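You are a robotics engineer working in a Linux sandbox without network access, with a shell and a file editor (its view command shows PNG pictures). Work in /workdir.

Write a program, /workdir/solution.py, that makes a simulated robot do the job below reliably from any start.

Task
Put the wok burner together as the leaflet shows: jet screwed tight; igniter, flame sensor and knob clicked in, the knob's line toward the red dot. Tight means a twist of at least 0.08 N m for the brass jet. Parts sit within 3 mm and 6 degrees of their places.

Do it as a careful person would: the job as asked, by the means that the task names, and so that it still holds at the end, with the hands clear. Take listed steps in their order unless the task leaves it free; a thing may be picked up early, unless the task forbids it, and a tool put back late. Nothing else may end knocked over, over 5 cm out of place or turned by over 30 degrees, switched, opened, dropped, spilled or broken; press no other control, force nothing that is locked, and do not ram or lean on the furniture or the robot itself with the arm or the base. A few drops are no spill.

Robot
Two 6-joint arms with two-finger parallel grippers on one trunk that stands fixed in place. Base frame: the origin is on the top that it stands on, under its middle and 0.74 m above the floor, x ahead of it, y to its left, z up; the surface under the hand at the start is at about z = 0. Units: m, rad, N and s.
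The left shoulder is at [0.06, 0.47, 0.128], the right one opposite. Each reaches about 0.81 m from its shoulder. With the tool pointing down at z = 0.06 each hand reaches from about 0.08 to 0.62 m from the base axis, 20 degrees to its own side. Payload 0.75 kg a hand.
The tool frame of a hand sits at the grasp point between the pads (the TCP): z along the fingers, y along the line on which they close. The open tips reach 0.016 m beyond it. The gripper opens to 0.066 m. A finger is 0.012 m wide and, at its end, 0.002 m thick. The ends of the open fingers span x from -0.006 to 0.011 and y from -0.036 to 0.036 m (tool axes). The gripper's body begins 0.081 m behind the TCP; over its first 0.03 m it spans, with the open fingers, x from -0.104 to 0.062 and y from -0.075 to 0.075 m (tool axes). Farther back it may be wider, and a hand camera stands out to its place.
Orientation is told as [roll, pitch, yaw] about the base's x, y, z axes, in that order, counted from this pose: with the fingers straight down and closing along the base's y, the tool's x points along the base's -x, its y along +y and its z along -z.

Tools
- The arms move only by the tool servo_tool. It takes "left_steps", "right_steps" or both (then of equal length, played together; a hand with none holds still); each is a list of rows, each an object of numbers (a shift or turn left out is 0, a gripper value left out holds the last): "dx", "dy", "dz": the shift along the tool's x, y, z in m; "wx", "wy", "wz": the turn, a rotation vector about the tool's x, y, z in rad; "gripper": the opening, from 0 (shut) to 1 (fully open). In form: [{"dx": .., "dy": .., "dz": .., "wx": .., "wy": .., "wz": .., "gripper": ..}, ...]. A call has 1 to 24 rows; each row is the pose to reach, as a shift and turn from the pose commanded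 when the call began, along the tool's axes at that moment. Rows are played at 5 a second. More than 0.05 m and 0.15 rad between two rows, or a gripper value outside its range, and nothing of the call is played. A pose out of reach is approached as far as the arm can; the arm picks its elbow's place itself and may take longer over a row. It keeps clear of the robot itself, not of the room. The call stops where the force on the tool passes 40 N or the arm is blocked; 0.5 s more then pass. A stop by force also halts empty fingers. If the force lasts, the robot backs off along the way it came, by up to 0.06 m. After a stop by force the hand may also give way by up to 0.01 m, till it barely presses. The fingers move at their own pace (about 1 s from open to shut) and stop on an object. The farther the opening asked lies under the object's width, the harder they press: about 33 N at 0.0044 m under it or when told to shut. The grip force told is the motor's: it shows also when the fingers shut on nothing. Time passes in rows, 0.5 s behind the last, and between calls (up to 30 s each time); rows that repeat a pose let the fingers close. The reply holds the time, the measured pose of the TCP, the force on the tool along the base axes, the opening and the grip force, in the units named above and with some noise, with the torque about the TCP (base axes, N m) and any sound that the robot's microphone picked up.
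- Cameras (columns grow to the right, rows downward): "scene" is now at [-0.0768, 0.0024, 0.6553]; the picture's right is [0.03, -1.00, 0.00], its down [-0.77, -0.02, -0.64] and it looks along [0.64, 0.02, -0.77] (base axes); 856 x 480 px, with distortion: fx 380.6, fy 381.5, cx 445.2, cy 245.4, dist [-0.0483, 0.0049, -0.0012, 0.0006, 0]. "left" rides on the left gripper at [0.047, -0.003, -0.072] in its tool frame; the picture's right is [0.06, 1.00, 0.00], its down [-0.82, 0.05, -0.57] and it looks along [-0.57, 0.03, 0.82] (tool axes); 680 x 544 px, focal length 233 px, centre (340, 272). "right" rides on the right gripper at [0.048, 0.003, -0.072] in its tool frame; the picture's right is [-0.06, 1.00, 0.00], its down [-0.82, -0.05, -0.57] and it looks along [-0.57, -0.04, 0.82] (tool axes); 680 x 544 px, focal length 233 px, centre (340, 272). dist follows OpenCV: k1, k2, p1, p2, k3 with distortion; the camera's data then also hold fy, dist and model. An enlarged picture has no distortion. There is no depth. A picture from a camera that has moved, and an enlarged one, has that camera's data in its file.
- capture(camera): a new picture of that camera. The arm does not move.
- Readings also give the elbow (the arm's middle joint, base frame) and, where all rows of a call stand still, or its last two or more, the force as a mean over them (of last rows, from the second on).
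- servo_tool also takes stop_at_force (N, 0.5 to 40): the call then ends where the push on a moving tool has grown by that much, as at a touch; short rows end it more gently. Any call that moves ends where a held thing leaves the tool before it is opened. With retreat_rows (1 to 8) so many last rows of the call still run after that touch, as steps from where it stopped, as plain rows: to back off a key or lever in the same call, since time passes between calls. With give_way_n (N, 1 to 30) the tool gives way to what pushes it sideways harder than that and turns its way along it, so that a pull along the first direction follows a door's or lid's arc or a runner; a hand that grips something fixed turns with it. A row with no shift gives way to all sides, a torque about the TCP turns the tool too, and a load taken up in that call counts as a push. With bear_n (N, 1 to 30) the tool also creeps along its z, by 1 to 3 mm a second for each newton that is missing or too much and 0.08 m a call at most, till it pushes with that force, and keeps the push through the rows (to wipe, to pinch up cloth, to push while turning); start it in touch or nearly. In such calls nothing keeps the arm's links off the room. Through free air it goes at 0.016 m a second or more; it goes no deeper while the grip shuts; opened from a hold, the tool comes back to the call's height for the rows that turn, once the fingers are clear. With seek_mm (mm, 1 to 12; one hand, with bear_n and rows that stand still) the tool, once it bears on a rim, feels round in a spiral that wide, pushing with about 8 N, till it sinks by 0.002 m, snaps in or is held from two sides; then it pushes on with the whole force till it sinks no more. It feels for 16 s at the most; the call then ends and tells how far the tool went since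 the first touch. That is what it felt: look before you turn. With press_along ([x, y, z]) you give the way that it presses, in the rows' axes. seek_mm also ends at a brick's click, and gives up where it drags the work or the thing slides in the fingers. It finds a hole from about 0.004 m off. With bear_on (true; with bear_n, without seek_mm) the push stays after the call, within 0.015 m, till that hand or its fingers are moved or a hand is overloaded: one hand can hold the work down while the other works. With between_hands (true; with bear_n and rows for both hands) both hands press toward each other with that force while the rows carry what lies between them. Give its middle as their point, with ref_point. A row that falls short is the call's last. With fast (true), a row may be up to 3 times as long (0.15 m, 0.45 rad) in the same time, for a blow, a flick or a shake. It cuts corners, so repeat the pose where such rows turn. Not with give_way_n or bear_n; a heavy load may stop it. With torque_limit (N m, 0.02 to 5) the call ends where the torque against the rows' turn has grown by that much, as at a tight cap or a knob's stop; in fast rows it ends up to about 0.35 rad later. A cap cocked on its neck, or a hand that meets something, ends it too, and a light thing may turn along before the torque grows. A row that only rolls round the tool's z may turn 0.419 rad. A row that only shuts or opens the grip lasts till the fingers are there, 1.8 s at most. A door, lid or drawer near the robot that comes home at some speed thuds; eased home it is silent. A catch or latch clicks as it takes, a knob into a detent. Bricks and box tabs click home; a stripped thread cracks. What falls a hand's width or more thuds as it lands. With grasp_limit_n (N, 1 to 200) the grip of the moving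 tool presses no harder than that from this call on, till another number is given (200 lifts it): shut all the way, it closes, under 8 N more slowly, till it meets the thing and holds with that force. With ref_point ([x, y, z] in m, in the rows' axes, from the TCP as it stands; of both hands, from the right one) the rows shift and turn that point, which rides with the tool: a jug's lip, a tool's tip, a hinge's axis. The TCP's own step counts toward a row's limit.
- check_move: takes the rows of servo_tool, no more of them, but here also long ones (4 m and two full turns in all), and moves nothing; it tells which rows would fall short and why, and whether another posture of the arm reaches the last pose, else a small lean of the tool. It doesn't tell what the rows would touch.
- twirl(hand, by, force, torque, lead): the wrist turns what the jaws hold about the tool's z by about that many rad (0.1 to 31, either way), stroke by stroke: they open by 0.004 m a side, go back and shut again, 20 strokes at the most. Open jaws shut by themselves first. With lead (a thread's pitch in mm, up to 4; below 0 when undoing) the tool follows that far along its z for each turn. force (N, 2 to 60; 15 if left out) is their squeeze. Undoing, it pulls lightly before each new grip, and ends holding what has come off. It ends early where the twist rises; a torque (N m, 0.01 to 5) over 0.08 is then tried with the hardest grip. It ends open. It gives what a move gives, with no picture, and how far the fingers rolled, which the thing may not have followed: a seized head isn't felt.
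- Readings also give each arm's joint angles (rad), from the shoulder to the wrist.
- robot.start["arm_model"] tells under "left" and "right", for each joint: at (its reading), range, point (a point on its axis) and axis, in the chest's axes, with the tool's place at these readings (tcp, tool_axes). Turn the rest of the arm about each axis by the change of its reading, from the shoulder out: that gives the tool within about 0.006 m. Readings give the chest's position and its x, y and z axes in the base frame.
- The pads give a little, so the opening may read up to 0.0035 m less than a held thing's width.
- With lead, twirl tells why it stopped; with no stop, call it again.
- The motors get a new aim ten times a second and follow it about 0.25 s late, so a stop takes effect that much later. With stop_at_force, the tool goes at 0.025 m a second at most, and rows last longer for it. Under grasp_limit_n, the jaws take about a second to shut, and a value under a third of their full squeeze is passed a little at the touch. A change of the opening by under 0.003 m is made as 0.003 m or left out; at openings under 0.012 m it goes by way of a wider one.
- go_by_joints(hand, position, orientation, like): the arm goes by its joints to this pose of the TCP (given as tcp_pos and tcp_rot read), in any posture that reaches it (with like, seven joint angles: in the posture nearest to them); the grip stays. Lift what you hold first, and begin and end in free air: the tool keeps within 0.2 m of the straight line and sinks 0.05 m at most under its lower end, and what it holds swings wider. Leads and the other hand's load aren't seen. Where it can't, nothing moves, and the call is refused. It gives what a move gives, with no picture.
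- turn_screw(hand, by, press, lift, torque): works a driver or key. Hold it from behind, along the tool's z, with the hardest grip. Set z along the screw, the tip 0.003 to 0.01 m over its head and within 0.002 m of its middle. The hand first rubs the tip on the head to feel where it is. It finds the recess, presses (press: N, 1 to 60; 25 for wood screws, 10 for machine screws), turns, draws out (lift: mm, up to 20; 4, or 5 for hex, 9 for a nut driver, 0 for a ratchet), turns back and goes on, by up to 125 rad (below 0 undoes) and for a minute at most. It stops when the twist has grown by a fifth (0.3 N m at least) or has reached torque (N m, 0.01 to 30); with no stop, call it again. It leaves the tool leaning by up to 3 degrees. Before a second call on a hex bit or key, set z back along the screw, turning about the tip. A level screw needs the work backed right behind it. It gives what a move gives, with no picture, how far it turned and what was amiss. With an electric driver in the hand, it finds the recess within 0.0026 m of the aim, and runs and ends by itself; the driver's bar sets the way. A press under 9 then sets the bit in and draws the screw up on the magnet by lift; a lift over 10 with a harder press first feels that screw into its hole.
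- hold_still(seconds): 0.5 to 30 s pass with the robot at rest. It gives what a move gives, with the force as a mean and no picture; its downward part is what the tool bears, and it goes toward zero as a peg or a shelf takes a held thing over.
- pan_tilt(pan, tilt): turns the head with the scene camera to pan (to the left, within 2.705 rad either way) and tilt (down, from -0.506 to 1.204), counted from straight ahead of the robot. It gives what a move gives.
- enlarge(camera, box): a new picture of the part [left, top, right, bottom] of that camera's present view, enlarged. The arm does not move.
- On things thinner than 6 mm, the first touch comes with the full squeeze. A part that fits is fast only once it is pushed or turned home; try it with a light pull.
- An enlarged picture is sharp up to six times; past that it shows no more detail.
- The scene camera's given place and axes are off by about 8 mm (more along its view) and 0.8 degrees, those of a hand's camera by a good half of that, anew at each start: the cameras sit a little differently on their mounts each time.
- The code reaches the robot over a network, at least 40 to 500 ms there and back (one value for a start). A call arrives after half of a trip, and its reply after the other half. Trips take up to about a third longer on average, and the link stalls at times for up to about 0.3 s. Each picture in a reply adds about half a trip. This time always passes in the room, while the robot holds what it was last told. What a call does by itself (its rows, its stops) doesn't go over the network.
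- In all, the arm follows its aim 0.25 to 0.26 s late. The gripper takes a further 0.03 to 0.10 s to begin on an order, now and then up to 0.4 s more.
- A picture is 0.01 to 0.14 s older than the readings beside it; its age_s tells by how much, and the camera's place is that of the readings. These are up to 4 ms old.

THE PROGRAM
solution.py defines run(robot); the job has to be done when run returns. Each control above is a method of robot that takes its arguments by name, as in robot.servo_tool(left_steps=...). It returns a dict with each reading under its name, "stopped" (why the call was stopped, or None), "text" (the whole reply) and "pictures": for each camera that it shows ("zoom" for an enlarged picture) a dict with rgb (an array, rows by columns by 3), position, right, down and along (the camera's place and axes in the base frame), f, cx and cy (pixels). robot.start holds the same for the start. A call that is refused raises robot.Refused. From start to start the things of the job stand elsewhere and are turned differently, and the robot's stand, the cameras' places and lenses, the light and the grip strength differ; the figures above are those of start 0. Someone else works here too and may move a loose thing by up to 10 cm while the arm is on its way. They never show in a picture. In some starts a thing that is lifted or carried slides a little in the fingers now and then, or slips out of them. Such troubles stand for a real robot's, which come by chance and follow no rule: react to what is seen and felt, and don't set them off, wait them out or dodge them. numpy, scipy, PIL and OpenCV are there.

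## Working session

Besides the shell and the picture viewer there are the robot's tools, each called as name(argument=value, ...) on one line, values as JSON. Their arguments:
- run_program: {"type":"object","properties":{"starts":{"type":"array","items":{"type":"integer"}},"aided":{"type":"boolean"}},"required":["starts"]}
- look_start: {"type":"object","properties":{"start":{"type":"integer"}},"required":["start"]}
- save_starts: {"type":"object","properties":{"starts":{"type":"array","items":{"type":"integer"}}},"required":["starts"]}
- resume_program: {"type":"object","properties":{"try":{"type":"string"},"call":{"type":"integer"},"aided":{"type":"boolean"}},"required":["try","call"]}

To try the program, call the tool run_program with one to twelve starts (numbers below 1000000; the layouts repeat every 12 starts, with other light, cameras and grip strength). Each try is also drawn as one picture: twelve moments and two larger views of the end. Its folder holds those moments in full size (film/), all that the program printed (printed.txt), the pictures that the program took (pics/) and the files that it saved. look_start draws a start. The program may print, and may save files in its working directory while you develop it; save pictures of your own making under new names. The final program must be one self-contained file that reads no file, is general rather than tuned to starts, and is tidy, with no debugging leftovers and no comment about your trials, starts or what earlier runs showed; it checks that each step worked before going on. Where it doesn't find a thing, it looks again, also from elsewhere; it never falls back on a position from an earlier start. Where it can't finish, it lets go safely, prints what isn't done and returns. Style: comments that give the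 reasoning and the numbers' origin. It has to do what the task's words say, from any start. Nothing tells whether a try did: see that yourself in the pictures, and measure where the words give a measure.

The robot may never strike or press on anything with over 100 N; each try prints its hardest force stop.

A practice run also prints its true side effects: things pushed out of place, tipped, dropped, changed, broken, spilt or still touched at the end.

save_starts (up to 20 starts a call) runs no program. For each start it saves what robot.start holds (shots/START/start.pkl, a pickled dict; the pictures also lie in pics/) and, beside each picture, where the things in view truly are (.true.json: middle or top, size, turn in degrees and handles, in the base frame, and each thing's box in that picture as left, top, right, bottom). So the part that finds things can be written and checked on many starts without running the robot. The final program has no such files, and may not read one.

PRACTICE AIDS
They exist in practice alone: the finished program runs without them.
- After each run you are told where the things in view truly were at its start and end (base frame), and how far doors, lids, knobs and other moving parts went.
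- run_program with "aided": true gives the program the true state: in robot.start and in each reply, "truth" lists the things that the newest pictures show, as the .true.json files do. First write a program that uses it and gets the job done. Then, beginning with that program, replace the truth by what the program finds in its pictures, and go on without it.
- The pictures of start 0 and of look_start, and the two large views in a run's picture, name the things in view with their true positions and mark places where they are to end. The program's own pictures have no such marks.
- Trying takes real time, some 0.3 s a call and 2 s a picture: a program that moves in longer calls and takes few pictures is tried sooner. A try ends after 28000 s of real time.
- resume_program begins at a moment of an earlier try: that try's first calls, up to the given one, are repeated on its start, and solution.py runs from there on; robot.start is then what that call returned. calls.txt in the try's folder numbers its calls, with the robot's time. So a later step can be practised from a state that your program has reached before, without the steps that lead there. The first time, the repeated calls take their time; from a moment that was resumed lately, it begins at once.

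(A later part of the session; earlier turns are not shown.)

```bash
cd /workdir && cat src/e_find.py
```

```text
# ----------------------------------------------------------------------------- finding parts

# Brightness, red over green and green over blue (logarithms): the middle and the spread of
# each paint, wide enough for daylight, lamplight and shade.
COLOURS = {"brass": ((4.55, 0.22, 0.6), (0.45, 0.2, 0.2)),
           "copper": ((4.85, 0.42, 0.4), (0.45, 0.17, 0.25)),
           "white": ((5.35, 0, 0), (0.28, 0.12, 0.12)),
           "grey": ((4.75, 0.08, 0.08), (0.35, 0.12, 0.12)),
           "black": ((4.2, -0.05, -0.08), (0.5, 0.13, 0.16)),
           "green": ((4.95, -0.37, -0.05), (0.45, 0.2, 0.17)),
           "red": ((4.7, 1, -0.05), (0.5, 0.3, 0.3))}
# Shares of a part's edges that show: wood grain and clutter give under 0.4, the wrong part
# up to 0.6.
CLEAR, SURE, FAINT = 0.62, 0.55, 0.3
PAINT = 0.3                 # what the right colour counts beside them
UPRIGHT = 0.03              # decides between upright and upside down where both fit alike


def tones(logs):
    return logs @ np.array([[1 / 3, 1, 0], [1 / 3, -1, 1], [1 / 3, 0, -1]], np.float32)


def likeness(values, middle, width):
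    return np.exp(-0.5 * (((values - middle) / width) ** 2).sum(-1))


def paint_match(views, part, blockers):
    """How much of the part's visible surface has the part's colour."""
    found, within = [0.0], part.middle + 0.9 * (sample(part.coat, 300) - part.middle)
    for view in views:
        rays = unit(carry(part.T, within) - view.eye)
        depth = part.cut(view.eye, rays)
        free = depth < first_cut(blockers, view.eye, rays)
        points = view.eye + rays[free] * depth[free, None]
        u, v = view.project(points[view.shows(points)])[0].round().astype(int).T
        found += list(likeness(tones(view.level(0)[v, u]), *COLOURS[part.colour]))
    return float(np.mean(found))


def credible(support, paint):
    """Clear edges are enough, since glossy paint mirrors its surroundings; faint ones
    need the right colour too."""
    return support + min(paint, SURE - FAINT) > SURE + 0.05


class Chart:
    """Views from one place, laid flat as a map of the table, for the search by colour."""

    CELL = 2 * MM

    def __init__(self, views, tops):
        self.views, self.eye = views, views[0].eye
        x, y = np.mgrid[0.02:0.74:self.CELL, -0.7:0.74:self.CELL]
        self.points = np.dstack([x, y, tops.T[2, 3] + (BOARD + 8) * MM + 0 * x]).astype(np.float32)
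        self.tones, sharp = np.zeros_like(self.points), np.zeros(x.shape, np.float32)
        for view in views:
            u, v = view.project(self.points)[0].astype(np.float32).transpose(2, 0, 1)
            shown = view.shows(self.points)
            flat = cv2.remap(view.level(1), u / 2, v / 2, cv2.INTER_LINEAR)
            self.tones[shown] = tones(flat[shown])
            detail = view.level(0) - cv2.GaussianBlur(view.level(0), (0, 0), 2)
            detail = cv2.GaussianBlur(np.linalg.norm(detail, axis=2), (0, 0), 3)
            sharp[shown] = cv2.remap(detail, u, v, cv2.INTER_LINEAR)[shown]
        seen = sharp > 0
        rays = unit(self.points - self.eye).reshape(-1, 3)
        heights = self.eye[2] + rays[:, 2] * tops.cut(self.eye, rays) - tops.T[2, 3]
        heights = (heights.reshape(x.shape) / MM).round()
        # A spot is odd where it is sharper than a shadow and differs from the surface that
        # belongs there: the steel, the base's sides, the board, the table, or the dark plates
        # under the arms. Each comes with the number of cells by which its border is in doubt.
        plates = (x < 0.165) & (abs(abs(y) - 0.46) < 0.105)
        surfaces = [(heights == 0, 5), ((heights < 0) & (heights > BOARD), 5),
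                    (heights == BOARD, 5), ((heights == TABLE) & ~plates, 13),
                    (plates & (y > 0), 13), (plates & (y < 0), 13)]
        self.odd = (heights >= TABLE) * sharp ** 2 / (sharp ** 2 + 0.03 ** 2)
        for area, doubt in surfaces:
            if (area & seen).any():
                near = ndimage.maximum_filter(area, doubt)
                self.odd[near] *= 1 - self.plainness(area & seen)[near]

    def plainness(self, area):
        """How like its surface each spot is. Shade is followed by a mean over some 30 mm
        that leaves out what stands out."""
        ground = np.median(self.tones[area], axis=0)
        for _ in range(3):
            weights = area * (likeness(self.tones, ground, (0.2, 0.04, 0.07)) + 1e-3)
            sums = np.dstack([self.tones * weights[..., None], weights]).astype(np.float32)
            sums = cv2.blur(cv2.blur(sums, (31, 31)), (31, 31))
            ground = sums[..., :3] / (sums[..., 3:] + 1e-9)
        return likeness(self.tones, ground, (0.25, 0.05, 0.08))

    def spots(self, part, blockers, count):
        """Rays to the likeliest patches with the part's colour and size."""
        patches = self.odd * likeness(self.tones, *COLOURS[part.colour])
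        known = patches > 0.05
        rays = unit(self.points[known] - self.eye)
        known[known] = np.isfinite(first_cut(blockers, self.eye, rays))
        patches[ndimage.binary_dilation(known)] = 0
        radii = np.linalg.norm(part.skin[:, :2] - part.middle[:2], axis=1)
        inner, outer = radii.min() - 4 * MM, max(radii.max(), 8 * MM)
        beyond = 8 * MM + (part.radius if isinstance(part, Support) else outer)
        half = int(beyond / self.CELL) + 5
        x, y = self.CELL * np.mgrid[-half:half + 1, -half:half + 1]
        radii, sectors = np.hypot(x, y), (np.arctan2(y, x) % np.pi * 6 / np.pi).astype(int)
        on, *around = (cv2.filter2D(patches, -1, area / area.sum()) for area in (
            (radii >= inner) & (radii <= outer),
            *((radii > beyond) & (sectors == k) for k in range(6))))
        # A stripe, such as the board's edge, goes on to both sides; a part does not.
        merit = cv2.GaussianBlur(on - 0.9 * np.max(around, axis=0), (0, 0), 1.5)
        peaks = np.nonzero((merit == ndimage.maximum_filter(merit, 9)) & (merit > 0.02))
        best = np.argsort(-merit[peaks])[:count]
        return list(zip(merit[peaks][best], unit(self.points[peaks][best] - self.eye)))


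def leaning(tilts, step):
    """Rotations that tip a part by each tilt in all directions, about a step apart."""
    return [turn(way * Z) @ turn(tilt * Y) for tilt in tilts
            for way in np.linspace(0, 2 * np.pi, int(2 * np.pi * np.sin(tilt) / step) + 1, False)]


def lying(part, step):
    """Rotations that lay a part on its side, which for a pan support is either of its faces."""
    spins = (90, -90) if isinstance(part, Support) else [0]
    return [R @ turn(spin * DEG * Z) for R in leaning([np.pi / 2], step) for spin in spins]


def attitudes(part):
    """How a part may lie: at rest, or leaning on something as high as the board."""
    step = min(4 * MM / part.radius, 15 * DEG)
    leans = np.arange(0, min(17 * MM / part.radius, 46 * DEG), step)
    tilts = np.unique((part.rests[:, None] + np.r_[leans, -leans]).clip(0, np.pi))
    return leaning(tilts, step)


def spin_marks(views, part, T, blockers):
    """Turns a part about its axis to where its spokes or its line show clearly better."""
    def merit(angle):
        marks = part.marks.at(T @ pose(rotation=turn(angle * Z)))
        traces = [Trace(view, [marks], [part.outline.at(T), *blockers], T[:3, 3]) for view in views]
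        chance = 0.2 if angle else 0.1
        return sum(len(trace.points) * (trace.scores(np.zeros((1, 6)), MM)[0] - chance)
                   for trace in traces if len(trace.points))
    return T @ pose(rotation=turn(Z * max(np.arange(0, 360 / part.folds, 4) * DEG, key=merit)))


class Sighting:
    """A part fitted to some views, starting from pose T that is off by about shift and tilt.
    steady: its slope is known, so it turns about the vertical alone."""

    def __init__(self, views, part, T, blockers, shift, tilt, steady=False):
        def unsure(spin):
            S = spread(shift, tilt, spin, T[:3, :3])
            S[3:5] *= 0.01 if steady else 1
            return S

        grain = float(np.clip(max(shift, tilt * part.radius) / 2, 0.7 * MM, 2 * MM))
        model = part.outline if part.marks else part
        fit = Fit(views, [model.at(T)], blockers, carry(T, part.middle),
                  unsure(tilt if part.folds and not part.marks else 1e-4), grain)
        if part.marks:
            T = spin_marks(views, part, fit.M @ T, blockers)
            fit = Fit(views, [part.at(T)], blockers, carry(T, part.middle), unsure(5 * DEG), MM,
                      search=False)
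        self.T = fit.M @ T
        self.paint = paint_match(views, part.at(self.T), blockers)
        # Few edges agree by chance more easily than many.
        self.support = fit.support * min(fit.count / 40, 1)
        self.merit = fit.support * fit.count / (fit.count + 6) + UPRIGHT * self.T[2, 2]
        self.rank = self.merit + PAINT * self.paint


def guesses(view, part, centre, blockers):
    """Rough poses of the part near a point, one for each attitude, the likeliest first."""
    reach = np.clip(part.radius, 15 * MM, 22 * MM)     # a half hidden patch lies off the middle
    steps = np.arange(-reach, reach, 1.2 * MM)
    across = turn_onto(Z, unit(centre - view.eye))[:, :2]
    shifts = np.array(list(itertools.product(steps, steps))) @ across.T
    shifts = shifts[np.linalg.norm(shifts, axis=1) < reach]
    moves = view.project(centre + shifts)[0] - view.project(centre)[0]
    near = centre + (part.skin - part.middle) * 1.2
    hiding = [body for body in blockers if isinstance(body, Part)
              and np.isfinite(body.cut(near, unit(view.eye - near))).any()]
    paint, tried = likeness(tones(view.level(1)), *COLOURS[part.colour]).astype(np.float32), []
    for R in attitudes(part):
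        T = part.about(centre, R)
        trace = Trace(view, [part.outline.at(T)], hiding, centre)
        if len(trace.points):
            pixels = np.float32(view.project(carry(T, sample(part.coat, 20)))[0][:, None] + moves)
            scores = (trace.scores(np.c_[shifts, 0 * shifts], 1.5 * MM, 80) + UPRIGHT * R[2, 2]
                      + PAINT * cv2.remap(paint, pixels / 2, None, cv2.INTER_NEAREST).mean(0)
                      - 0.2 * (shifts ** 2).sum(1) / reach ** 2)
            lean = abs(part.rests - angle_between(R[:, 2], Z)).min()
            tried.append((scores.max() - 0.15 * lean, shifted(T, shifts[scores.argmax()])))
    return [T for _, T in sorted(tried, key=lambda entry: -entry[0])]


class Silhouette:
    """Rates thousands of poses of a pan support in one view at once, by the dark area
    within its outline and the edges along it. A pose is a rotation and the place of its weight."""

    def __init__(self, view, part, centre, things):
        self.view, weight = view, part.skin.mean(0)
        corners = np.insert(part.OUTLINE, 1, 0, axis=1) * MM - weight
        rim = np.vstack([np.linspace(a, b, round(length(b - a) / (6 * MM)), False)
                         for a, b in zip(corners, np.roll(corners, -1, 0))])
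        self.steps = np.roll(rim, -1, 0) - rim
        self.rim, self.walls = rim + self.steps / 2, np.cross(Y, self.steps) * 10 * MM
        grid = np.mgrid[-59:12:7, 0:1, 4:78:7].reshape(3, -1).T * MM
        self.face = grid[part.at(np.eye(4)).distance(grid, MM) < 0] - weight
        self.level = int(np.log2(view.f / length(centre - view.eye) * 1.5 * MM).clip(0, 3))
        # Red tells black from wood and steel even where it mirrors the sky.
        red = view.level(self.level + 1)[..., 0]
        self.dark = np.tanh((np.percentile(red, 65) - 0.4 - red) / 0.15)
        v, u = np.nonzero(self.dark > -0.5)
        rays = view.rays(np.c_[u, v] * 2 ** (self.level + 1))
        self.fresh = np.ones_like(red)      # zero where a known thing explains the dark
        self.fresh[v, u] = np.isinf(first_cut(things, view.eye + 35 * MM * rays, rays))
        self.fresh = ndimage.minimum_filter(self.fresh, 3)
        self.dark *= self.fresh

    def merit(self, R, spots, coarse):
        def look(maps, points, *layer):
            pixels = self.view.project(points @ R.swapaxes(1, 2) + spots[:, None])[0]
            shrunk = round(self.view.size[0] / maps.shape[-1])
            u, v = (pixels / shrunk + 0.5).astype(int).transpose(2, 0, 1)
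            return maps[(*layer, v.clip(0, maps.shape[-2] - 1), u.clip(0, maps.shape[-1] - 1))]

        sight = (unit(self.view.eye - spots)[:, None] @ R)[:, 0]
        facing, near = sight @ self.walls.T, 5 * MM * np.sign(sight[:, None] * Y)
        area = (look(self.dark, self.rim) * facing.clip(0)).sum(1)
        area += look(self.dark, self.face + near).sum(1) * abs(sight[:, 1]) * (7 * MM) ** 2
        # Where a wall shows, the outline runs along the far face.
        outline = self.rim - near * np.sign(facing)[..., None]
        du, dv, _ = (self.steps @ R.swapaxes(1, 2) @ self.view.T[:3, :3]).transpose(2, 0, 1)
        direction = np.round(np.arctan2(-du, dv) / np.pi * DIRECTIONS).astype(int) % DIRECTIONS
        edges = look(self.view.response(self.level + coarse), outline, direction)
        # Both as shares: of twice a face's area, and of the way round it.
        lengths = look(self.fresh, outline) * np.hypot(du, dv)
        return area / 0.005 + ((edges - FAINT) * lengths).sum(1) / 0.3


def tumbles(views, part, centre, blockers):
    """Like guesses, for a pan support. Leaning on its neighbours it may have any attitude,
    so random poses climb side by side, ever fewer and in ever smaller steps."""
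    def hover(R, spots):
        """By how much it is sunk into the tops, or higher above them than a rack or slot."""
        above = spots * [1, 1, 0] + 0.3 * Z
        room = spots[:, 2] + (R[:, 2] @ corners.T).min(1) - 0.3 + tops.cut(above, 0 * above - Z)
        return abs(room - room.clip(0, 18 * MM)).clip(0, 0.1)

    def merit(R, spots, coarse):
        return np.mean([one.merit(R, spots, coarse) for one in shown], 0) - hover(R, spots) / 0.1

    (tops, *things), random, weight = blockers, np.random.default_rng(0), part.skin.mean(0)
    corners = np.vstack([solid.corners for solid in part.solids]) - weight
    shown = [Silhouette(view, part, centre, things) for view in views]
    R = Rotation.from_quat(random.normal(size=(50000, 4))).as_matrix()
    R[:6000] = [turn(way * DEG * Z) @ turn_onto(up, Z)
                for up in part.UPS for way in range(0, 360, 9)] * 25
    spots = (centre + random.normal(0, 14 * MM, (len(R), 3))
             + random.uniform(-0.05, 0.1, (len(R), 1)) * unit(views[-1].eye - centre))
    best = np.argsort(hover(R, spots))[:15000]
    best = best[np.argsort(-merit(R[best], spots[best], True))]
    for stage, count in enumerate((900, 600, 400, 250, 160, 100, 70, 50, 40, 40)):
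        moves = random.normal(size=(count, 16, 6)) * 0.8 ** stage
        moves[:, 0] = 0
        moves, parents = moves.reshape(-1, 6), best[:count].repeat(16)
        R = Rotation.from_rotvec(moves[:, 3:] * 10 * DEG).as_matrix() @ R[parents]
        spots = spots[parents] + moves[:, :3] * 4 * MM
        merits = merit(R, spots, stage < 5).reshape(count, 16)
        best = (16 * np.arange(count) + merits.argmax(1))[np.argsort(-merits.max(1))]
    return [(merits.flat[k], pose(spots[k], R[k]) @ pose(-weight)) for k in best]


class Place(collections.namedtuple("Place", "body local")):
    """A pose that goes along with a body."""

    @property
    def T(self):
        return self.body.T @ self.local


class Bench:
    """What is known of the burner, of the furniture around it and of the parts."""

    def __init__(self, burner, feet):
        self.parts = kit()
        self.fittings, self.tops = Body(FITTINGS, burner), Body([BASE, *TOPS], burner)
        self.stands, self.bounds = Body(STANDS, burner), Body(BOUNDS, burner)
        self.feet, self.mast = feet, Body([MAST], pose())

    @property
    def burner(self):
        return self.fittings.T

    def move_burner(self, T):
        """The burner stands loose on the board, and takes along what is on it."""
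        M = levelled(T, self.burner[2, 3]) @ inverse(self.burner)
        riders = [part for part in self.things()[2:] if self.on_burner(part.centre)]
        for body in [self.fittings, *riders]:
            body.T = M @ body.T
        base = Block(carry(inverse(self.tops.T) @ self.burner, BASE.corners) / MM)
        self.tops = Body([base, *TOPS], self.tops.T)

    def on_burner(self, point):
        return BASE.distance(carry(inverse(self.burner), [point]) * [1, 1, 0] - MM * Z)[0] < 0

    def things(self, but=None):
        """All that stands on the tops."""
        return [self.fittings, self.stands] + [
            part for part in self.parts if part is not but and part.T is not None]

    def solids(self, but=None):
        return [self.tops, *self.things(but)]

    def obstacles(self, but=None):
        return [*self.things(but), self.bounds, *self.feet, self.mast]

    def free(self, part, seats, racks=()):
        """Those of some seats on the burner and racks on the board that no other part is in."""
        taken = [other.T[:3, 3] for other in self.things(part)[2:] if other.name == part.name]
        places = [Place(self.stands, T) for T in racks] + [Place(self.fittings, T) for T in seats]
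        return [place for place in places
                if all(length(place.T[:3, 3] - foot) > 20 * MM for foot in taken)]

    def grounded(self, part, T, eye):
        """Slides a part along the line of sight till it rests on something, as one picture
        tells its direction far better than its distance. None if it could not lie so."""
        bearers = [self.tops, self.fittings, self.stands] + [
            other for other in self.things(part)[2:] if self.holder(other, other.T)]
        skin = carry(T, sample(part.skin, 300))
        shifts = np.arange(-24, 24, 0.8)[:, None] * MM * unit(carry(T, part.middle) - eye)
        room = distances(bearers, (skin + shifts[:, None]).reshape(-1, 3), 4 * MM)
        room = room.reshape(len(shifts), -1)
        # It rests where it touches something on all sides of its weight.
        outward = (skin - skin.mean(0)) @ np.array([heading(k * 30 * DEG) for k in range(12)]).T
        rests = [k for k, gaps in enumerate(room) if abs(gaps.min()) < 1.5 * MM
                 and outward[gaps < 3 * MM].max(0).min() > -4 * MM]
        return shifted(T, shifts[min(rests, key=lambda k: abs(room[k].min()))]) if rests else None

    def heights(self, points, but=None):
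        """How high whatever stands under these points reaches."""
        above = np.atleast_2d(points) * [1, 1, 0] + 0.3 * Z
        return 0.3 - first_cut(self.solids(but), above, 0 * above - Z)

    def drop(self, part, T):
        """How far a part in that pose can sink before it lies on something."""
        skin = carry(T, part.skin)
        return float(np.clip((skin[:, 2] - self.heights(skin, part)).min(), 0, 0.2))

    def holder(self, part, T):
        """The seat or rack in which a part in that pose stands, if any."""
        return next((place for place in self.free(part, part.seats, RACKS)
                     if length((place.T - T)[:2, 3]) < 12 * MM and abs(T[2, 2]) > 0.8), None)

    def rim(self, part, T):
        """How far a part in that pose has to rise to be free."""
        return part.depth if self.holder(part, T) else 0.0

    def place_of(self, part):
        """Where the part is. A holder tells that better than a picture does."""
        holder = self.holder(part, part.T)
        ground = self.fittings if self.on_burner(part.centre) else self.stands
        T = matched(part, holder.T, part.T) if holder else part.T
        return Place(ground, inverse(ground.T) @ T)

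    def level_around(self, part, centre):
        around = [centre + share * part.radius * heading(k * 22.5 * DEG)
                  for k in range(16) for share in (0.5, 1.1)]
        return np.ptp(self.heights(around, part).clip(-1)) < 2 * MM

    def settled(self, part, T, eye):
        """Like grounded; and with nothing to lean on, the part lies at rest."""
        centre, tilt = carry(T, part.middle), angle_between(T[:3, 2], Z)
        if isinstance(part, Support):
            up = max(part.UPS @ T[:3, :3].T, key=lambda up: up[2])
            weight = carry(T, part.skin.mean(0))
            T = motion(np.r_[0, 0, 0, turn_vector(turn_onto(up, Z))], weight) @ T
        elif self.level_around(part, centre):
            rest = min(part.rests, key=lambda rest: abs(rest - tilt))
            axis = np.sin(rest) * heading(bearing(T[:3, 2])) + np.cos(rest) * Z
            T = part.about(centre, turn_onto(T[:3, 2], axis) @ T[:3, :3])
        return self.grounded(part, T, eye)

    def recognise(self, view, part, centre, blockers):
        """The best sighting of the part near a point, in a pose in which it could lie."""
        if isinstance(part, Support):
            return self.recognise_support([view], part, centre, blockers)
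        sightings, axes = [], []
        for T in guesses(view, part, centre, blockers)[:30]:
            T = self.settled(part, T, view.eye) if len(sightings) < 4 else None
            if T is not None and all(angle_between(T[:3, 2], axis) > 2 * MM / part.radius
                                     for axis in axes):
                seen = Sighting([view], part, T, blockers, 2 * MM, 3 * MM / part.radius)
                axes += [T[:3, 2], seen.T[:3, 2]]
                seen.T = self.settled(part, seen.T, view.eye)
                if seen.T is not None:
                    sightings.append(seen)
        return max(sightings, key=lambda seen: seen.rank, default=None)

    def recognise_support(self, views, part, centre, blockers):
        """Mirrored in depth, a support has nearly the same outline. A second view tells the
        two apart, and so does whether it could lie there."""
        found, tried, eye = [], [], views[0].eye
        for merit, rough in tumbles(views, part, centre, blockers):
            for T in (self.settled(part, rough, eye), rough):
                # The sums are 1 + 2 cos of the angle between two poses: 18 and 6 degrees.
                if T is not None and len(found) < 10 and (T * rough)[:3, :3].sum() > 2.9 and all(
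                        (T * other)[:3, :3].sum() < 2.99 for other in tried):
                    seen = Sighting(views, part, T, blockers, 2.5 * MM, 4 * DEG)
                    resting = self.grounded(part, seen.T, eye)
                    seen.T = seen.T if resting is None or views[1:] else resting
                    found.append((seen.support + merit / 2 + 0.1 * (resting is not None)
                                  - 0.2 * self.clashes(part, seen.T), seen))
                    tried += [T, seen.T]
        return max(found, key=lambda entry: entry[0])[1]

    def clashes(self, part, T):
        return distances(self.things(part), carry(T, part.skin), MM).min() < -3 * MM

    def search(self, chart, part, hiders, closer, count):
        """Sightings of the part at up to count patches of its colour, the likeliest first.
        closer gives an enlarged view of some points."""
        blockers, found = self.solids(part) + hiders, []
        spots = chart.spots(part, [*self.things(part), self.bounds, *self.feet, *hiders], count)
        for patch, ray in spots:
            ground = self.tops.cut(chart.eye, ray[None])[0]
            if np.isinf(ground) or (patch < 0.6 * spots[0][0] and any(
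                    credible(seen.support, seen.paint) for _, seen in found)):
                continue
            centre = chart.eye + ray * (ground + 9 * MM / ray[2])
            view = closer(around(centre, part.radius + 25 * MM))
            seen = self.recognise(view, part, centre, blockers)
            if seen and seen.merit + PAINT * patch > FAINT and not self.clashes(part, seen.T) and (
                    seen.paint > 0.1 or seen.merit > CLEAR and isinstance(part, Support)):
                found.append((seen.rank + 2 * PAINT * patch, seen))
        return [seen for _, seen in sorted(found, key=lambda entry: -entry[0])]
```

```bash
cd /workdir && cat src/g_see.py src/h_work.py | head -330
```

```text
# ----------------------------------------------------------------------------- looking

def matched(part, T, model):
    """Of the poses in which the part looks the same as in T, the one nearest to the model."""
    if part.folds:
        return max(alike(part, T), key=lambda other: (other * model)[:3, :3].sum())
    axis = -T[:3, 2] if part.reversible and T[:3, 2] @ model[:3, 2] < 0 else T[:3, 2]
    return part.about(carry(T, part.middle), turn_onto(model[:3, 2], axis) @ model[:3, :3])


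def misfit(part, T, goal):
    """How far a part's middle is from where it would be at the goal, and by what angle."""
    twist = twist_of(matched(part, T, goal) @ inverse(goal), carry(goal, part.middle))
    return length(twist[:3]), length(twist[3:])


class Eyes:
    """All that is done with the three cameras."""

    def __init__(self, robot, arms):
        self.robot, self.arms, self.lens = robot, arms, Lens(robot, "scene")
        self.head, self.bench = None, None
        self.refuted = collections.defaultdict(list)    # where a close look found no such part

    def head_view(self, points):
        return View(self.lens.shoot(self.head, points), self.head)

    def limbs(self):
        return [limb for arm in self.arms for limb in arm.limbs()]

    def overview(self):
        """Six enlarged pictures that cover the arms' reach. The burner as first seen in them,
        set level, defines the frame, and so tells the head's pose in it."""
        if self.bench is None:
            self.robot.pan_tilt(pan=0.0, tilt=0.95)
            self.head = camera_pose(self.lens.shoot(None))
        views = [self.head_view(list(itertools.product(xs, ys, (0, 0.04))))
                 for xs in ((0.08, 0.34), (0.3, 0.68))
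                 for ys in ((-0.6, -0.16), (-0.2, 0.24), (0.2, 0.64))]
        if self.bench is None:
            seen = self.find_burner(views)
            self.bench = Bench(levelled(seen, seen[2, 3]), [arm.foot for arm in self.arms])
            self.head = self.bench.burner @ inverse(seen) @ self.head
            for view in views:
                view.T = self.head
        elif not self.track_burner(views):
            self.bench.move_burner(self.find_burner(views))
            self.track_burner(views)
        return views

    def find_burner(self, views):
        """Fits the burner's fittings around each round red patch, in any turn."""
        dots = []
        for view in views:
            red = likeness(tones(view.level(0)), *COLOURS["red"])
            blobs = cv2.GaussianBlur(red, (0, 0), 3) - 2 * cv2.GaussianBlur(red, (0, 0), 12)
            v, u = np.nonzero((blobs == ndimage.maximum_filter(blobs, 25)) & (blobs > 0.02))
            for merit, ray in zip(blobs[v, u], view.rays(np.c_[u, v])):
                # The robot stands on the table, so the steel top is about that much above zero.
                dots.append((merit, view.eye + ray * (-TABLE * MM - view.eye[2]) / ray[2]))
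        dots = [dot for _, dot in sorted(dots, key=lambda entry: -entry[0])[:4]]
        for yaw, dot in itertools.product(sorted(range(-180, 180, 12), key=abs), dots):
            T = pose(dot, turn(yaw * DEG * Z)) @ place(-DOT_X, 0, 0)
            sight = turn_onto(Z, unit(dot - views[0].eye))
            unsure = spread((3 * MM, 3 * MM, 15 * MM), 0, axes=sight)
            near = [view for view in views if view.shows(around(T[:3, 3], 0.07)).any()]
            fit = Fit(near, [Body(FITTINGS, T)], [], dot, unsure + spread(0, DEG, 5 * DEG), 3 * MM)
            T = fit.M @ T
            fit = Fit(near, [Body(FITTINGS, T)], [], dot, spread(12 * MM, DEG), MM, search=False)
            if fit.support > SURE:
                return fit.M @ T
        raise Trouble("the burner is not to be seen")

    def survey(self, parts, views, closer, patches=6):
        """Checks that these parts lie where they did, and seeks those that don't. Clear
        sightings are settled first, big parts before small ones, so that a faint one cannot
        take another part's place. Without a clear one, the last known place is the best guess."""
        bench, hiders = self.bench, self.limbs()
        before = {part: part.T for part in sorted(parts, key=lambda part: -part.radius)
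                  if part.T is None or not self.lies_at(views, part, part.T, hiders)}
        for part in before:
            part.T = None
        for part in before:
            if isinstance(part, Support):
                part.T = next((place.T for place in bench.free(part, SLOTS, RACKS[::-1])
                               if self.lies_at(views, part, place.T, hiders, unseen=False)), None)
            part.sure = part.T is not None and before[part] is None
        chart = Chart(views, bench.tops) if before else None
        for least in (CLEAR, 0):
            for part in before:
                if part.T is None:
                    seen = next((seen for seen in bench.search(chart, part, hiders, closer, patches)
                                 if seen.merit > CLEAR or not self.is_refuted(part, seen.T)), None)
                    if seen and seen.merit > least:
                        part.T = seen.T
                        part.sure = seen.merit > CLEAR and not isinstance(part, Support)
            for part, T in before.items():
                part.T = T if part.T is None else part.T

    def review(self):
        """Unseats the parts that the head no longer sees in their seats. Of one that is mostly
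        hidden by now, it can tell nothing."""
        view = self.head_view(around(self.bench.burner[:3, 3] + 30 * MM * Z, 0.12))
        self.track_burner([view])
        for part in self.bench.parts:
            if part.seat is not None:
                blockers = self.bench.solids(part) + self.limbs()
                there = Fit([view], [part], blockers, part.centre, spread(0.5 * MM, 0.7 * DEG),
                            0.7 * MM, search=False)
                other = Sighting([view], part, part.T, blockers, 3 * MM, 4 * DEG)
                if there.count > 80 and there.support < max(FAINT, other.support - 0.2):
                    print(f"the {part.name} has left its seat")
                    part.T, part.seat, part.sure, part.fast = other.T, None, False, False

    def refute(self, part):
        if part.T is not None:
            self.refuted[part].append(part.centre)
        part.T, part.sure = None, False

    def is_refuted(self, part, T):
        return any(length(carry(T, part.middle) - spot) < 15 * MM for spot in self.refuted[part])

    def lies_at(self, views, part, T, hiders, unseen=True):
        """Whether the views show the part in that pose; unseen where they can't tell."""
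        centre, blockers = carry(T, part.middle), self.bench.solids(part) + hiders
        views = [view for view in views if view.shows(centre)]
        fit = Fit(views, [part.at(T)], blockers, centre, spread(3 * MM, 3 * DEG))
        if fit.count < 25:
            return unseen
        return credible(fit.support, paint_match(views, part.at(fit.M @ T), blockers))

    def find_fingers(self, arm, views):
        """The camera sits some mm off its given place; the open fingers in its pictures
        tell where."""
        views = [copy.copy(view) for view in views]
        for grain, search in ((2.5 * MM, True), (0.7 * MM, False)):
            for view in views:
                view.T = arm.eye
            ends, roots = (Body(finger_pair(sections, OPEN / MM), np.eye(4), MM)
                           for sections in (FINGER_END, FINGER_ROOT))
            fit = Fit(views, [ends], [roots], arm.eye[:3, 3], spread(5 * MM, 0.5 * DEG),
                      grain, search)
            if fit.support < SURE:
                raise Trouble(f"the {arm.name} camera does not show its fingers")
            arm.eye = inverse(fit.M) @ arm.eye

    def fit_landmarks(self, views, pivot, doubt, others=()):
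        """Fits the burner's fittings together with the parts that are seated on it."""
        bench = self.bench
        marks = [bench.fittings, *others] + [part for part in bench.parts if part.seat is not None]
        blockers = self.limbs() + [thing for thing in bench.things() if thing not in marks]
        grain = float(np.clip(length(doubt[:3]) / 2, MM, 4 * MM))
        return Fit(views, marks, blockers, pivot, doubt, grain)

    def track_burner(self, views):
        """Follows the burner, which creeps by a mm or two under the work; tells if it could."""
        burner = self.bench.burner
        fit = self.fit_landmarks(views, burner[:3, 3],
                                 spread((1.5 * MM, 1.5 * MM, 0.01 * MM), 0.002 * DEG, 0.5 * DEG))
        seen = fit.support > 0.45 and fit.count > 60
        if seen:
            self.bench.move_burner(fit.M @ burner)
        return seen

    def find_hand(self, arm, views, others=()):
        """Corrects the arm's model by the landmarks as its camera sees them."""
        here = arm.pose
        fit = self.fit_landmarks(views, here[:3, 3], arm.doubt(), others)
        if fit.support < 0.4 or fit.count < 60:
            return False
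        arm.seen_at(inverse(fit.M) @ here, fit.cover)
        for view in views:
            view.T = arm.pose @ arm.eye
        return True

    def untangle(self, arm, part):
        """Finds a pan support's attitude anew, in views from several sides."""
        views = self.views_of(arm, part, 35 * MM)
        blockers = self.bench.solids(part) + self.limbs()
        seen = Sighting(views, part, part.T, blockers, 3 * MM, 3 * DEG)
        weight = carry(part.T, part.skin.mean(0))
        other = self.bench.recognise_support(views, part, weight, blockers)
        part.T = other.T if other.support > seen.support + 0.03 else seen.T

    def inspect(self, arm, part, shift):
        """A close look at a lying part, which is thought to be within about shift of part.T."""
        bench = self.bench
        if isinstance(part, Support) and not part.sure:
            self.untangle(arm, part)
        view = arm.view(around(part.centre, part.radius + 3 * shift + 4 * MM))
        blockers = bench.solids(part) + [arm.fingers()]
        tilt, starts = max(shift / part.radius, 2 * DEG), [part.T]
        if not part.reversible:
            starts.append(part.about(part.centre, part.T[:3, :3] @ DOWN))
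        seen = max((Sighting([view], part, T, blockers, shift, tilt) for T in starts),
                   key=lambda sighting: sighting.rank)
        # From straight above a slope hardly shows, so a new one has to fit clearly better.
        steady = Sighting([view], part, part.T, blockers, shift, tilt, steady=True)
        seen = seen if seen.rank > steady.rank + 0.03 else steady
        if isinstance(part, Support):
            if part.sure and seen.support < 0.7:    # its straight edges fit wrong poses that well
                part.sure = False
                return self.inspect(arm, part, shift)
        elif seen.support < SURE:
            other = bench.recognise(view, part, part.centre, blockers)
            seen = other if other and other.rank > seen.rank + 0.03 else seen
        if not credible(seen.support, seen.paint):
            self.refute(part)
            raise Trouble(f"the {part.name} is not where it was seen")
        # Where it seems to hover or be sunk, either the arm is lower or higher than thought,
        # or the distance is off, which rests on a size known to about 0.1 mm.
        held = inverse(arm.pose) @ matched(part, seen.T, part.T)
        T = None if bench.holder(part, seen.T) else bench.grounded(part, seen.T, view.eye)
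        if T is not None and abs(T[2, 3] - seen.T[2, 3]) < 12 * MM:
            vague = 0.1 * MM * length(part.centre - view.eye) / part.skin[:, 0].max() + 0.3 * MM
            arm.seen_at(shifted(arm.pose, (T - seen.T)[2, 3] * Z),
                        np.diag([1, 1, vague / 3, 1, 1, 1]) ** 2)
            T = bench.grounded(part, arm.pose @ held, (arm.pose @ arm.eye)[:3, 3])
        part.T, part.sure = arm.pose @ held, True
        if T is not None and length((T - part.T)[:3, 3]) < 6 * MM:
            part.T = T

    def aligned(self, view, point, doubt, others):
        """Corrects one view's pose by the landmarks in it; tells if it could."""
        fit = self.fit_landmarks([view], point, doubt, others)
        view.T = inverse(fit.M) @ view.T
        return fit.support > 0.45 and fit.count > 100

    def side_views(self, point, others):
        """The burner around a point, from the parked hands, which look at it from the sides."""
        views = [arm.view(around(0.7 * point + 0.3 * self.bench.burner[:3, 3], 0.1))
                 for arm in self.arms if arm.parked]
        return [view for view in views
                if self.aligned(view, point, spread(6 * MM, 0.7 * DEG), others)]

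    def views_of(self, arm, part, margin=15 * MM):
        """Views of a part at the hand from all three cameras, brought into agreement by the
        landmarks. Beside the burner there may be none; then the hand's own view has to do."""
        wide, close = arm.view(), arm.view(around(part.centre, part.radius + margin))
        head = self.head_view(around(part.centre, part.radius + margin + 10 * MM))
        others = [] if self.bench.on_burner(part.centre) else [self.bench.stands]
        if others:
            if not (self.find_hand(arm, [wide, close], others)
                    and self.aligned(head, part.centre, spread(1.5 * MM, 0.1 * DEG), others)):
                return [close]
        elif not any([self.track_burner([head]), self.find_hand(arm, [wide, close])]):
            self.overview()
            self.review()
            raise Trouble("the burner is not as it was seen")
        return [close, head, *self.side_views(part.centre, others)]

    def measure(self, arm, part, shift, tilt):
        """Finds a held or placed part; each view gives the distance that the others lack."""
        held = arm.part is part
        if held:
            part.T = arm.pose @ inverse(arm.grip.G)
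        views = self.views_of(arm, part)
        if held:
            part.T = arm.pose @ inverse(arm.grip.G)
        blockers = self.bench.solids(part) + self.limbs()
        seen = Sighting(views, part, part.T, blockers, shift, tilt)
        if seen.support < SURE:
            wider = Sighting(views, part, part.T, blockers, 3 * shift, 3 * tilt)
            seen = wider if wider.support > seen.support + 0.05 else seen
        part.sure = seen.support > FAINT
        if not part.sure:
            raise Trouble(f"the {part.name} is not to be seen at the {arm.name} hand")
        part.T = seen.T
        if held:
            arm.grip = arm.grip._replace(G=inverse(part.T) @ arm.pose)


# ----------------------------------------------------------------------------- the job

STROKE = 2.6        # the wrist turns this far to both sides of its middle, rad
TIGHT = 0.08        # N m, from the task


class Job:
    def __init__(self, robot):
        self.robot, self.arms = robot, [Arm(robot, name) for name in ("left", "right")]
        self.eyes, self.bench, self.planner = Eyes(robot, self.arms), None, None

    # -- getting about

    @staticmethod
    def parking(arm):
        """High before its own shoulder, an arm is clear of the work and of the head's view,
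        and its camera faces the middle of the table."""
        return pose(arm.chain.shoulder + (0.23, -arm.side * 0.07, 0.21),
                    tool_axes(-arm.side * 75 * DEG, 36 * DEG))

    def park(self, arm):
        if not arm.parked:
            # It has to get away, however tight the way. Open fingers free the camera's view.
            arm.follow(self.planner.route(arm, self.parking(arm), arm.gap, -99), OPEN, -3)
            arm.parked = True

    def stand_back(self):
        for arm in self.arms:
            with contextlib.suppress(Trouble):
                self.park(arm)

    def travel(self, arm, T, gap=None):
        """One arm works at a time, so they cannot meet."""
        for other in self.arms:
            if other is not arm:
                self.park(other)
        arm.parked = False
        arm.follow(self.planner.route(arm, T, gap or arm.gap), gap)

    def prepare(self):
        for arm in self.arms:
            arm.jump(arm.solve(self.parking(arm)))
            arm.parked = True
        self.look_around()
        self.planner = Planner(self.bench, self.arms, self.eyes.head[:3, 3])
        for arm in self.arms:
            self.calibrate(arm)

    def calibrate(self, arm):
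        """Looks at the burner from postures that differ in every joint, the first ones high
        enough for an arm that is some 30 mm from where it reads."""
        found = 0
        for k, (spot, yaw, lean) in enumerate((
                ((-0.03, 0.06, 0.13), -45, 23), ((-0.04, 0.24, 0.13), -75, 54),
                ((-0.2, 0.14, 0.08), -20, 25), ((-0.09, 0.08, 0.07), 20, 0),
                ((-0.09, 0.08, 0.07), -80, 0))):
```

```bash
cd /workdir && sed -n 58,400p src/h_work.py
```

```text
                ((-0.09, 0.08, 0.07), -80, 0))):
            H = pose(self.bench.burner[:3, 3] + np.multiply(spot, (1, arm.side, 1)),
                     tool_axes(arm.side * yaw * DEG, lean * DEG))
            self.travel(arm, H)
            arm.step(arm.q + (-1) ** k * 2 * RUN_UP * [1, 1, -1, 1, 1, 1])      # shows the friction
            view = arm.view()
            if k == 0:
                self.eyes.find_fingers(arm, [view, arm.lens.frame])
                view.T = arm.pose @ arm.eye
            found += self.eyes.find_hand(arm, [view])
        if found < 3:
            raise Trouble(f"the {arm.name} camera does not show the burner")

    def look_around(self, patches=6):
        """Someone may have moved things since the last look."""
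        for arm in self.arms:
            self.park(arm)
        views = self.eyes.overview()
        self.bench = self.eyes.bench
        self.eyes.survey([part for part in self.bench.parts if part.seat is None], views,
                         self.eyes.head_view, patches)

    def peer_at(self, points, part):
        arm, H = self.planner.lookout(points, part)
        self.travel(arm, H, OPEN)
        return arm

    def seek(self, part):
        """Looks with the head, then with the hands behind what hides things from it. A guess
        gets a close look from a safe height before a hand goes near it."""
        table = [(x, side * y, BOARD) for x, y in ((150, 330), (0, 60), (-170, 250), (0, 480))
                 for side in (-1, 1)]
        if part.T is not None and not part.sure:
            part.T = shifted(part.T, -self.bench.drop(part, part.T) * Z)
        for tried, spot in enumerate([None] * 4 + table + [None] * 2):
            try:
                if spot is None:
                    self.look_around(6 + 3 * tried)
                else:
                    middle = carry(self.bench.burner, np.array(spot) * MM + 0.08 * Z)
                    arm = self.peer_at(around(middle, MM), part)
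                    self.eyes.survey([part], [arm.view()], arm.view)
                if part.T is not None and not part.sure:
                    arm = self.peer_at(carry(part.T, sample(part.skin, 30)), part)
                    self.eyes.inspect(arm, part, 4 * MM)
                    if self.bench.on_burner(part.centre):
                        self.eyes.measure(arm, part, MM, 2 * DEG)
                if part.T is not None:
                    return
            except Trouble as trouble:
                print(f"{trouble}; looking on")
                if not part.sure:
                    self.eyes.refute(part)
                self.recover()
        raise Lost(f"the {part.name} is nowhere to be seen")

    # -- handling a part

    def take(self, part, seat, shunned):
        """Picks the part up, and tells where it is to go next."""
        for arm in self.arms:
            # How near its foot the robot lets a hand go depends on the present opening.
            if arm.foot.distance(part.centre[None], 0.1)[0] < 0.1:
                arm.jaws(grips(part)[0].width + max(ROOMS))
        for _ in range(3):
            leg = self.planner.leg(part, seat, shunned)
            arm, G, part.T = leg.arm, leg.pinch.G, leg.start
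            shunned.append(part.T @ G)
            self.travel(arm, part.T @ G @ pose(-BACK * Z), leg.grip.gaps[0])
            self.eyes.inspect(arm, part, 3.5 * MM)
            shift, angle = misfit(part, part.T, leg.start)
            if shift < 8 * MM and angle < 8 * DEG:
                break
            shunned.pop()
        else:
            raise Trouble(f"the {part.name} seems to lie differently at each look")
        arm.move(part.T @ G @ pose(-18 * MM * Z))
        if arm.touches:
            raise Trouble(f"the {arm.name} hand meets something on its way to the {part.name}")
        before = part.T
        self.eyes.inspect(arm, part, 1.2 * MM)
        shift, angle = misfit(part, part.T, before)
        if shift > 6 * MM or angle > 12 * DEG:
            raise Trouble(f"the {part.name} lies differently from close by")
        H = part.T @ G
        arm.move(H)
        within = np.array([1, 1, 0]) * (0.6 * MM + (arm.gap - leg.pinch.width) / 8) + 1.2 * MM * Z
        if length((arm.pose - H)[:3, 3] / within) > 1 and not arm.touches:
            arm.approach(H, -12 * MM * H[:3, 2], within, 2)
        if length((arm.pose - H)[:3, 3]) > 4.5 * MM:
            raise Trouble(f"the {arm.name} fingers do not get around the {part.name}")
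        arm.jaws(0)
        if not leg.grip.width - 5 * MM < arm.gap < leg.pinch.width + 2.5 * MM:
            raise Trouble(f"the fingers shut to {arm.gap / MM:.0f} mm on the {part.name}")
        # Shutting centres the part between the fingers; along them it stays as it lay.
        G = leg.grip.G @ inverse(H) @ arm.pose
        G[:3, 3] -= G[:3, 1] * (G[:3, 1] @ (G - leg.grip.G)[:3, 3])
        arm.part, arm.grip = part, leg.grip._replace(G=G)
        return leg

    def bring(self, part, seat, shunned):
        """Carries the part one leg of its way. If it won't go there, it is put back."""
        leg = self.take(part, seat, shunned)
        origin = self.bench.place_of(part)
        leg.arm.feel(shifted(leg.arm.pose, (self.bench.rim(part, part.T) + ABOVE) * Z), 8 * MM)
        for _ in range(3):
            try:
                self.put(part, leg)
                shunned.pop()
                return
            except Trouble as trouble:
                if leg.arm.part is None:
                    raise
                print(f"{trouble}; trying again")
        self.put(part, leg._replace(goal=origin, grip=leg.grip._replace(gaps=leg.grip.gaps[::-1])))

    @staticmethod
    def hand_over(leg, height):
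        """The hand's pose that has the part, as it sits in the fingers now, above its goal."""
        arm, goal = leg.arm, leg.goal.T
        if not arm.part.folds:
            R = (goal @ leg.grip.G @ inverse(arm.grip.G))[:3, :3]
            goal = pose(goal[:3, 3], turn_onto(R[:, 2], goal[:3, 2]) @ R)
        # At the end of its reach the hand has to lean, which must not move the part's foot.
        H = shifted(goal @ arm.grip.G, height * Z)
        return shifted(H, ((H - arm.pose_at(arm.solve(H))) @ inverse(arm.grip.G))[:3, 3])

    def overlap(self, part, leg):
        """How far short of its goal the part stops because the hand touches down first."""
        hand = carry(self.hand_over(leg, part.fall), hand_cloud(round(leg.arm.gap / MM)))
        return max(-distances([self.bench.tops, *self.bench.obstacles(part)], hand).min(), 0)

    def put(self, part, leg):
        arm = leg.arm
        rim = self.bench.rim(part, leg.goal.T)
        self.travel(arm, self.hand_over(leg, rim + ABOVE))
        taken_askew = leg.pinch.width != leg.grip.width
        self.eyes.measure(arm, part, 1.5 * MM, (12 if taken_askew else 3) * DEG)
        if self.overlap(part, leg) > 3 * MM:
            raise Trouble(f"the {part.name} has shifted too far in the fingers")
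        arm.clicked = False
        if rim:
            self.insert(part, leg)
        else:
            arm.move(self.hand_over(leg, 4 * MM))
            arm.feel(self.hand_over(leg, -0.5 * MM))
        self.let_go(arm, leg.grip.gaps[1])
        part.fast = arm.clicked and part.fastening == "click"
        self.eyes.measure(arm, part, MM, 2 * DEG)

    @staticmethod
    def is_in(part, seat, slack):
        """Whether the part is in its seat, or at most slack above it. The bounds are two
        thirds of the task's 3 mm and 6 degrees; the rest is for the cameras' error."""
        proud = np.clip((part.T - seat.T)[2, 3], 0, slack)
        shift, angle = misfit(part, part.T, shifted(seat.T, proud * Z))
        return shift < 2 * MM and angle < 4 * DEG

    def check(self, arm, part, seat):
        self.eyes.measure(arm, part, MM, 2 * DEG)
        if not self.is_in(part, seat, 0):
            raise Trouble(f"the {part.name} does not sit right")

    def insert(self, part, leg):
        """Lines the part up just over its seat and lowers it. The lead-ins forgive less than
        1 mm. After a miss the aim spirals out, starting opposite to where the hand strayed."""
        arm, aside = leg.arm, 0 * Z
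        for attempt in range(5):
            for _ in range(3):
                arm.approach(shifted(self.hand_over(leg, part.depth + 3 * MM), aside), 5 * MM * Z,
                             (0.5 * MM, 0.5 * MM, 2 * MM))
                self.eyes.measure(arm, part, 0.7 * MM, 1.5 * DEG)
                if length((part.T - leg.goal.T)[:2, 3] - aside[:2]) < 0.8 * MM and (
                        misfit(part, part.T, leg.goal.T)[1] < 2 * DEG):
                    break
            arm.feel(shifted(self.hand_over(leg, -3 * MM), aside), 3 * MM)
            miss = (arm.pose @ inverse(arm.grip.G) - leg.goal.T)[:3, 3]
            if miss[2] < max(part.slack, 1.5 * MM + min(self.overlap(part, leg), 2.5 * MM)):
                return
            way = bearing(aside) + 2.4 if attempt else bearing(-miss)      # the golden angle
            aside = heading(way) * (attempt + 1) ** 0.5 * 0.65 * MM
            arm.feel(self.hand_over(leg, part.depth + 7 * MM), 4 * MM)
            self.eyes.measure(arm, part, MM, 3 * DEG)
            if self.overlap(part, leg) > 3 * MM:
                break
        raise Trouble(f"the {part.name} does not go in")

    def let_go(self, arm, gap):
        arm.part_with()
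        arm.jaws(gap)
        self.back_off(arm, -BACK * arm.pose[:3, 2])

    @staticmethod
    def back_off(arm, way):
        for share in (1, 0.6, 0.3):
            goal = shifted(arm.pose, share * way)
            if arm.reaches([goal]):
                arm.move(goal)
                return

    # -- fastening

    def stand_over(self, part, seat, height, gap):
        """Brings the nearer arm over a part, the fingertips at that height over the seat and
        the fingers as nearly straight down as its reach allows. Gives the arm, and the pose
        with the tips at the seat."""
        def hand(lean):
            return pose(seat.T[:3, 3], tool_axes(bearing(seat.T[:3, 3] - arm.chain.shoulder), lean))

        arm = min(self.arms, key=lambda arm: length(seat.T[:3, 3] - arm.chain.shoulder))
        lean = next((lean for lean in np.arange(30) * DEG
                     if arm.reaches([shifted(hand(lean), (height + 8 * MM) * Z)])), 0)
        self.travel(arm, shifted(hand(lean), height * Z), gap)
        self.eyes.measure(arm, part, MM, 2 * DEG)
        return arm, hand(lean)

    def screw(self, part, seat):
        """Turns the jet in with the wrist alone. A full grip slips on it at 0.12 to 0.25 N m,
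        which is over the twist that is asked for and spares the thread."""
        arm, H = self.stand_over(part, seat, 28 * MM, 30 * MM)
        H = H @ pose(-carry(inverse(arm.pose), arm.roll_axis()))
        arm.approach(shifted(H, 6 * MM * Z), 5 * MM * Z, (0.6 * MM, 0.6 * MM, MM))
        start = arm.rolled(arm.q, -STROKE)
        for _ in range(10):
            arm.step(start)
            arm.jaws(0, 30)
            # The reading scatters by 0.03 N m. A stop soon after a fresh grip is no chance.
            tight = arm.roll(STROKE, TIGHT + 0.03) and abs(arm.q - start)[5] < 1.2
            arm.jaws(30 * MM)
            if tight:
                break
        arm.step(arm.rolled(start, 0))
        self.back_off(arm, 30 * MM * Z)
        self.check(arm, part, seat)
        if not tight or (part.T - seat.T)[2, 3] > 0.8 * MM:
            raise Trouble(f"the {part.name} is not tight")

    def press(self, part, seat):
        """Presses with the fingertips, as the part would slide in a grip. They stand on the
        knob's top, or on a pin's shoulder to both sides of its electrode."""
        top = part.coat[:, 2].max()
        arm, H = self.stand_over(part, seat, top + 25 * MM, 5.5 * MM)
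        arm.approach(shifted(H, (top + 16 * MM) * Z), 5 * MM * Z, (0.6 * MM, 0.6 * MM, 2 * MM))
        arm.clicked, hard = False, False
        arm.feel(shifted(H, (top + MM) * Z))
        try:
            for force in range(6, 40, 4):
                if not arm.clicked:
                    arm.push(-force * Z)
        except Stopped:
            hard = force > 20       # at the robot's limit of 40 N, friction included
        arm.push(0 * Z)
        self.back_off(arm, 30 * MM * Z)
        self.check(arm, part, seat)
        # Without a click it has to be down already: a loose pin stands 1.2 mm proud.
        if not (arm.clicked or (hard and (part.T - seat.T)[2, 3] < 0.6 * MM)):
            raise Trouble(f"the {part.name} does not click")

    def recover(self):
        """Frees the hands. What is still held is lowered onto whatever lies under it."""
        for arm in self.arms:
            if arm.part:
                drop = self.bench.drop(arm.part, arm.pose @ inverse(arm.grip.G))
                with contextlib.suppress(Trouble):
                    arm.feel(shifted(arm.pose, -drop * Z), 5 * MM)
            with contextlib.suppress(Trouble):
                if arm.part:
                    self.let_go(arm, arm.grip.gaps[1])
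                elif not arm.parked:
                    arm.jaws(arm.gap + 5 * MM)
                    self.back_off(arm, -20 * MM * arm.pose[:3, 2])

    def install(self, part):
        seat, shunned = self.bench.free(part, part.seats)[0], []
        for attempt in range(12):
            try:
                if attempt == 0 or not part.sure:
                    self.seek(part)
                if not self.is_in(part, seat, part.slack):
                    self.bring(part, seat, shunned)
                    continue
                if part.fastening and not part.fast:
                    {"thread": self.screw, "click": self.press}[part.fastening](part, seat)
                part.seat, part.fast = seat, True
                return
            except Trouble as trouble:
                print(f"{trouble}; trying again")
                self.recover()
                part.sure = part.sure and self.is_in(part, seat, part.slack)
        raise Lost(f"the {part.name} is still not in its seat")

    def assemble(self):
        """Goes through the leaflet. Most parts just rest on each other, so after each step the
        earlier ones are looked at again. Of parts that are alike, one that resists waits till
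        the others are out of its way."""
        rounds = collections.Counter()
        while left := [part for part in self.bench.parts if part.seat is None]:
            part = min((part for part in left if part.name == left[0].name), key=rounds.__getitem__)
            rounds[part] += 1
            if rounds[part] > 3:
                raise Lost(f"the {part.name} could not be fitted")
            try:
                self.install(part)
            except Lost as loss:
                print(f"{loss}; coming back to it")
                self.eyes.refuted.clear()
            self.stand_back()
            self.eyes.review()

    def work(self):
        self.prepare()
        self.assemble()

    def retire(self):
        """Leaves the hands empty and clear of the work."""
        if self.planner:
            self.recover()
            self.stand_back()
```

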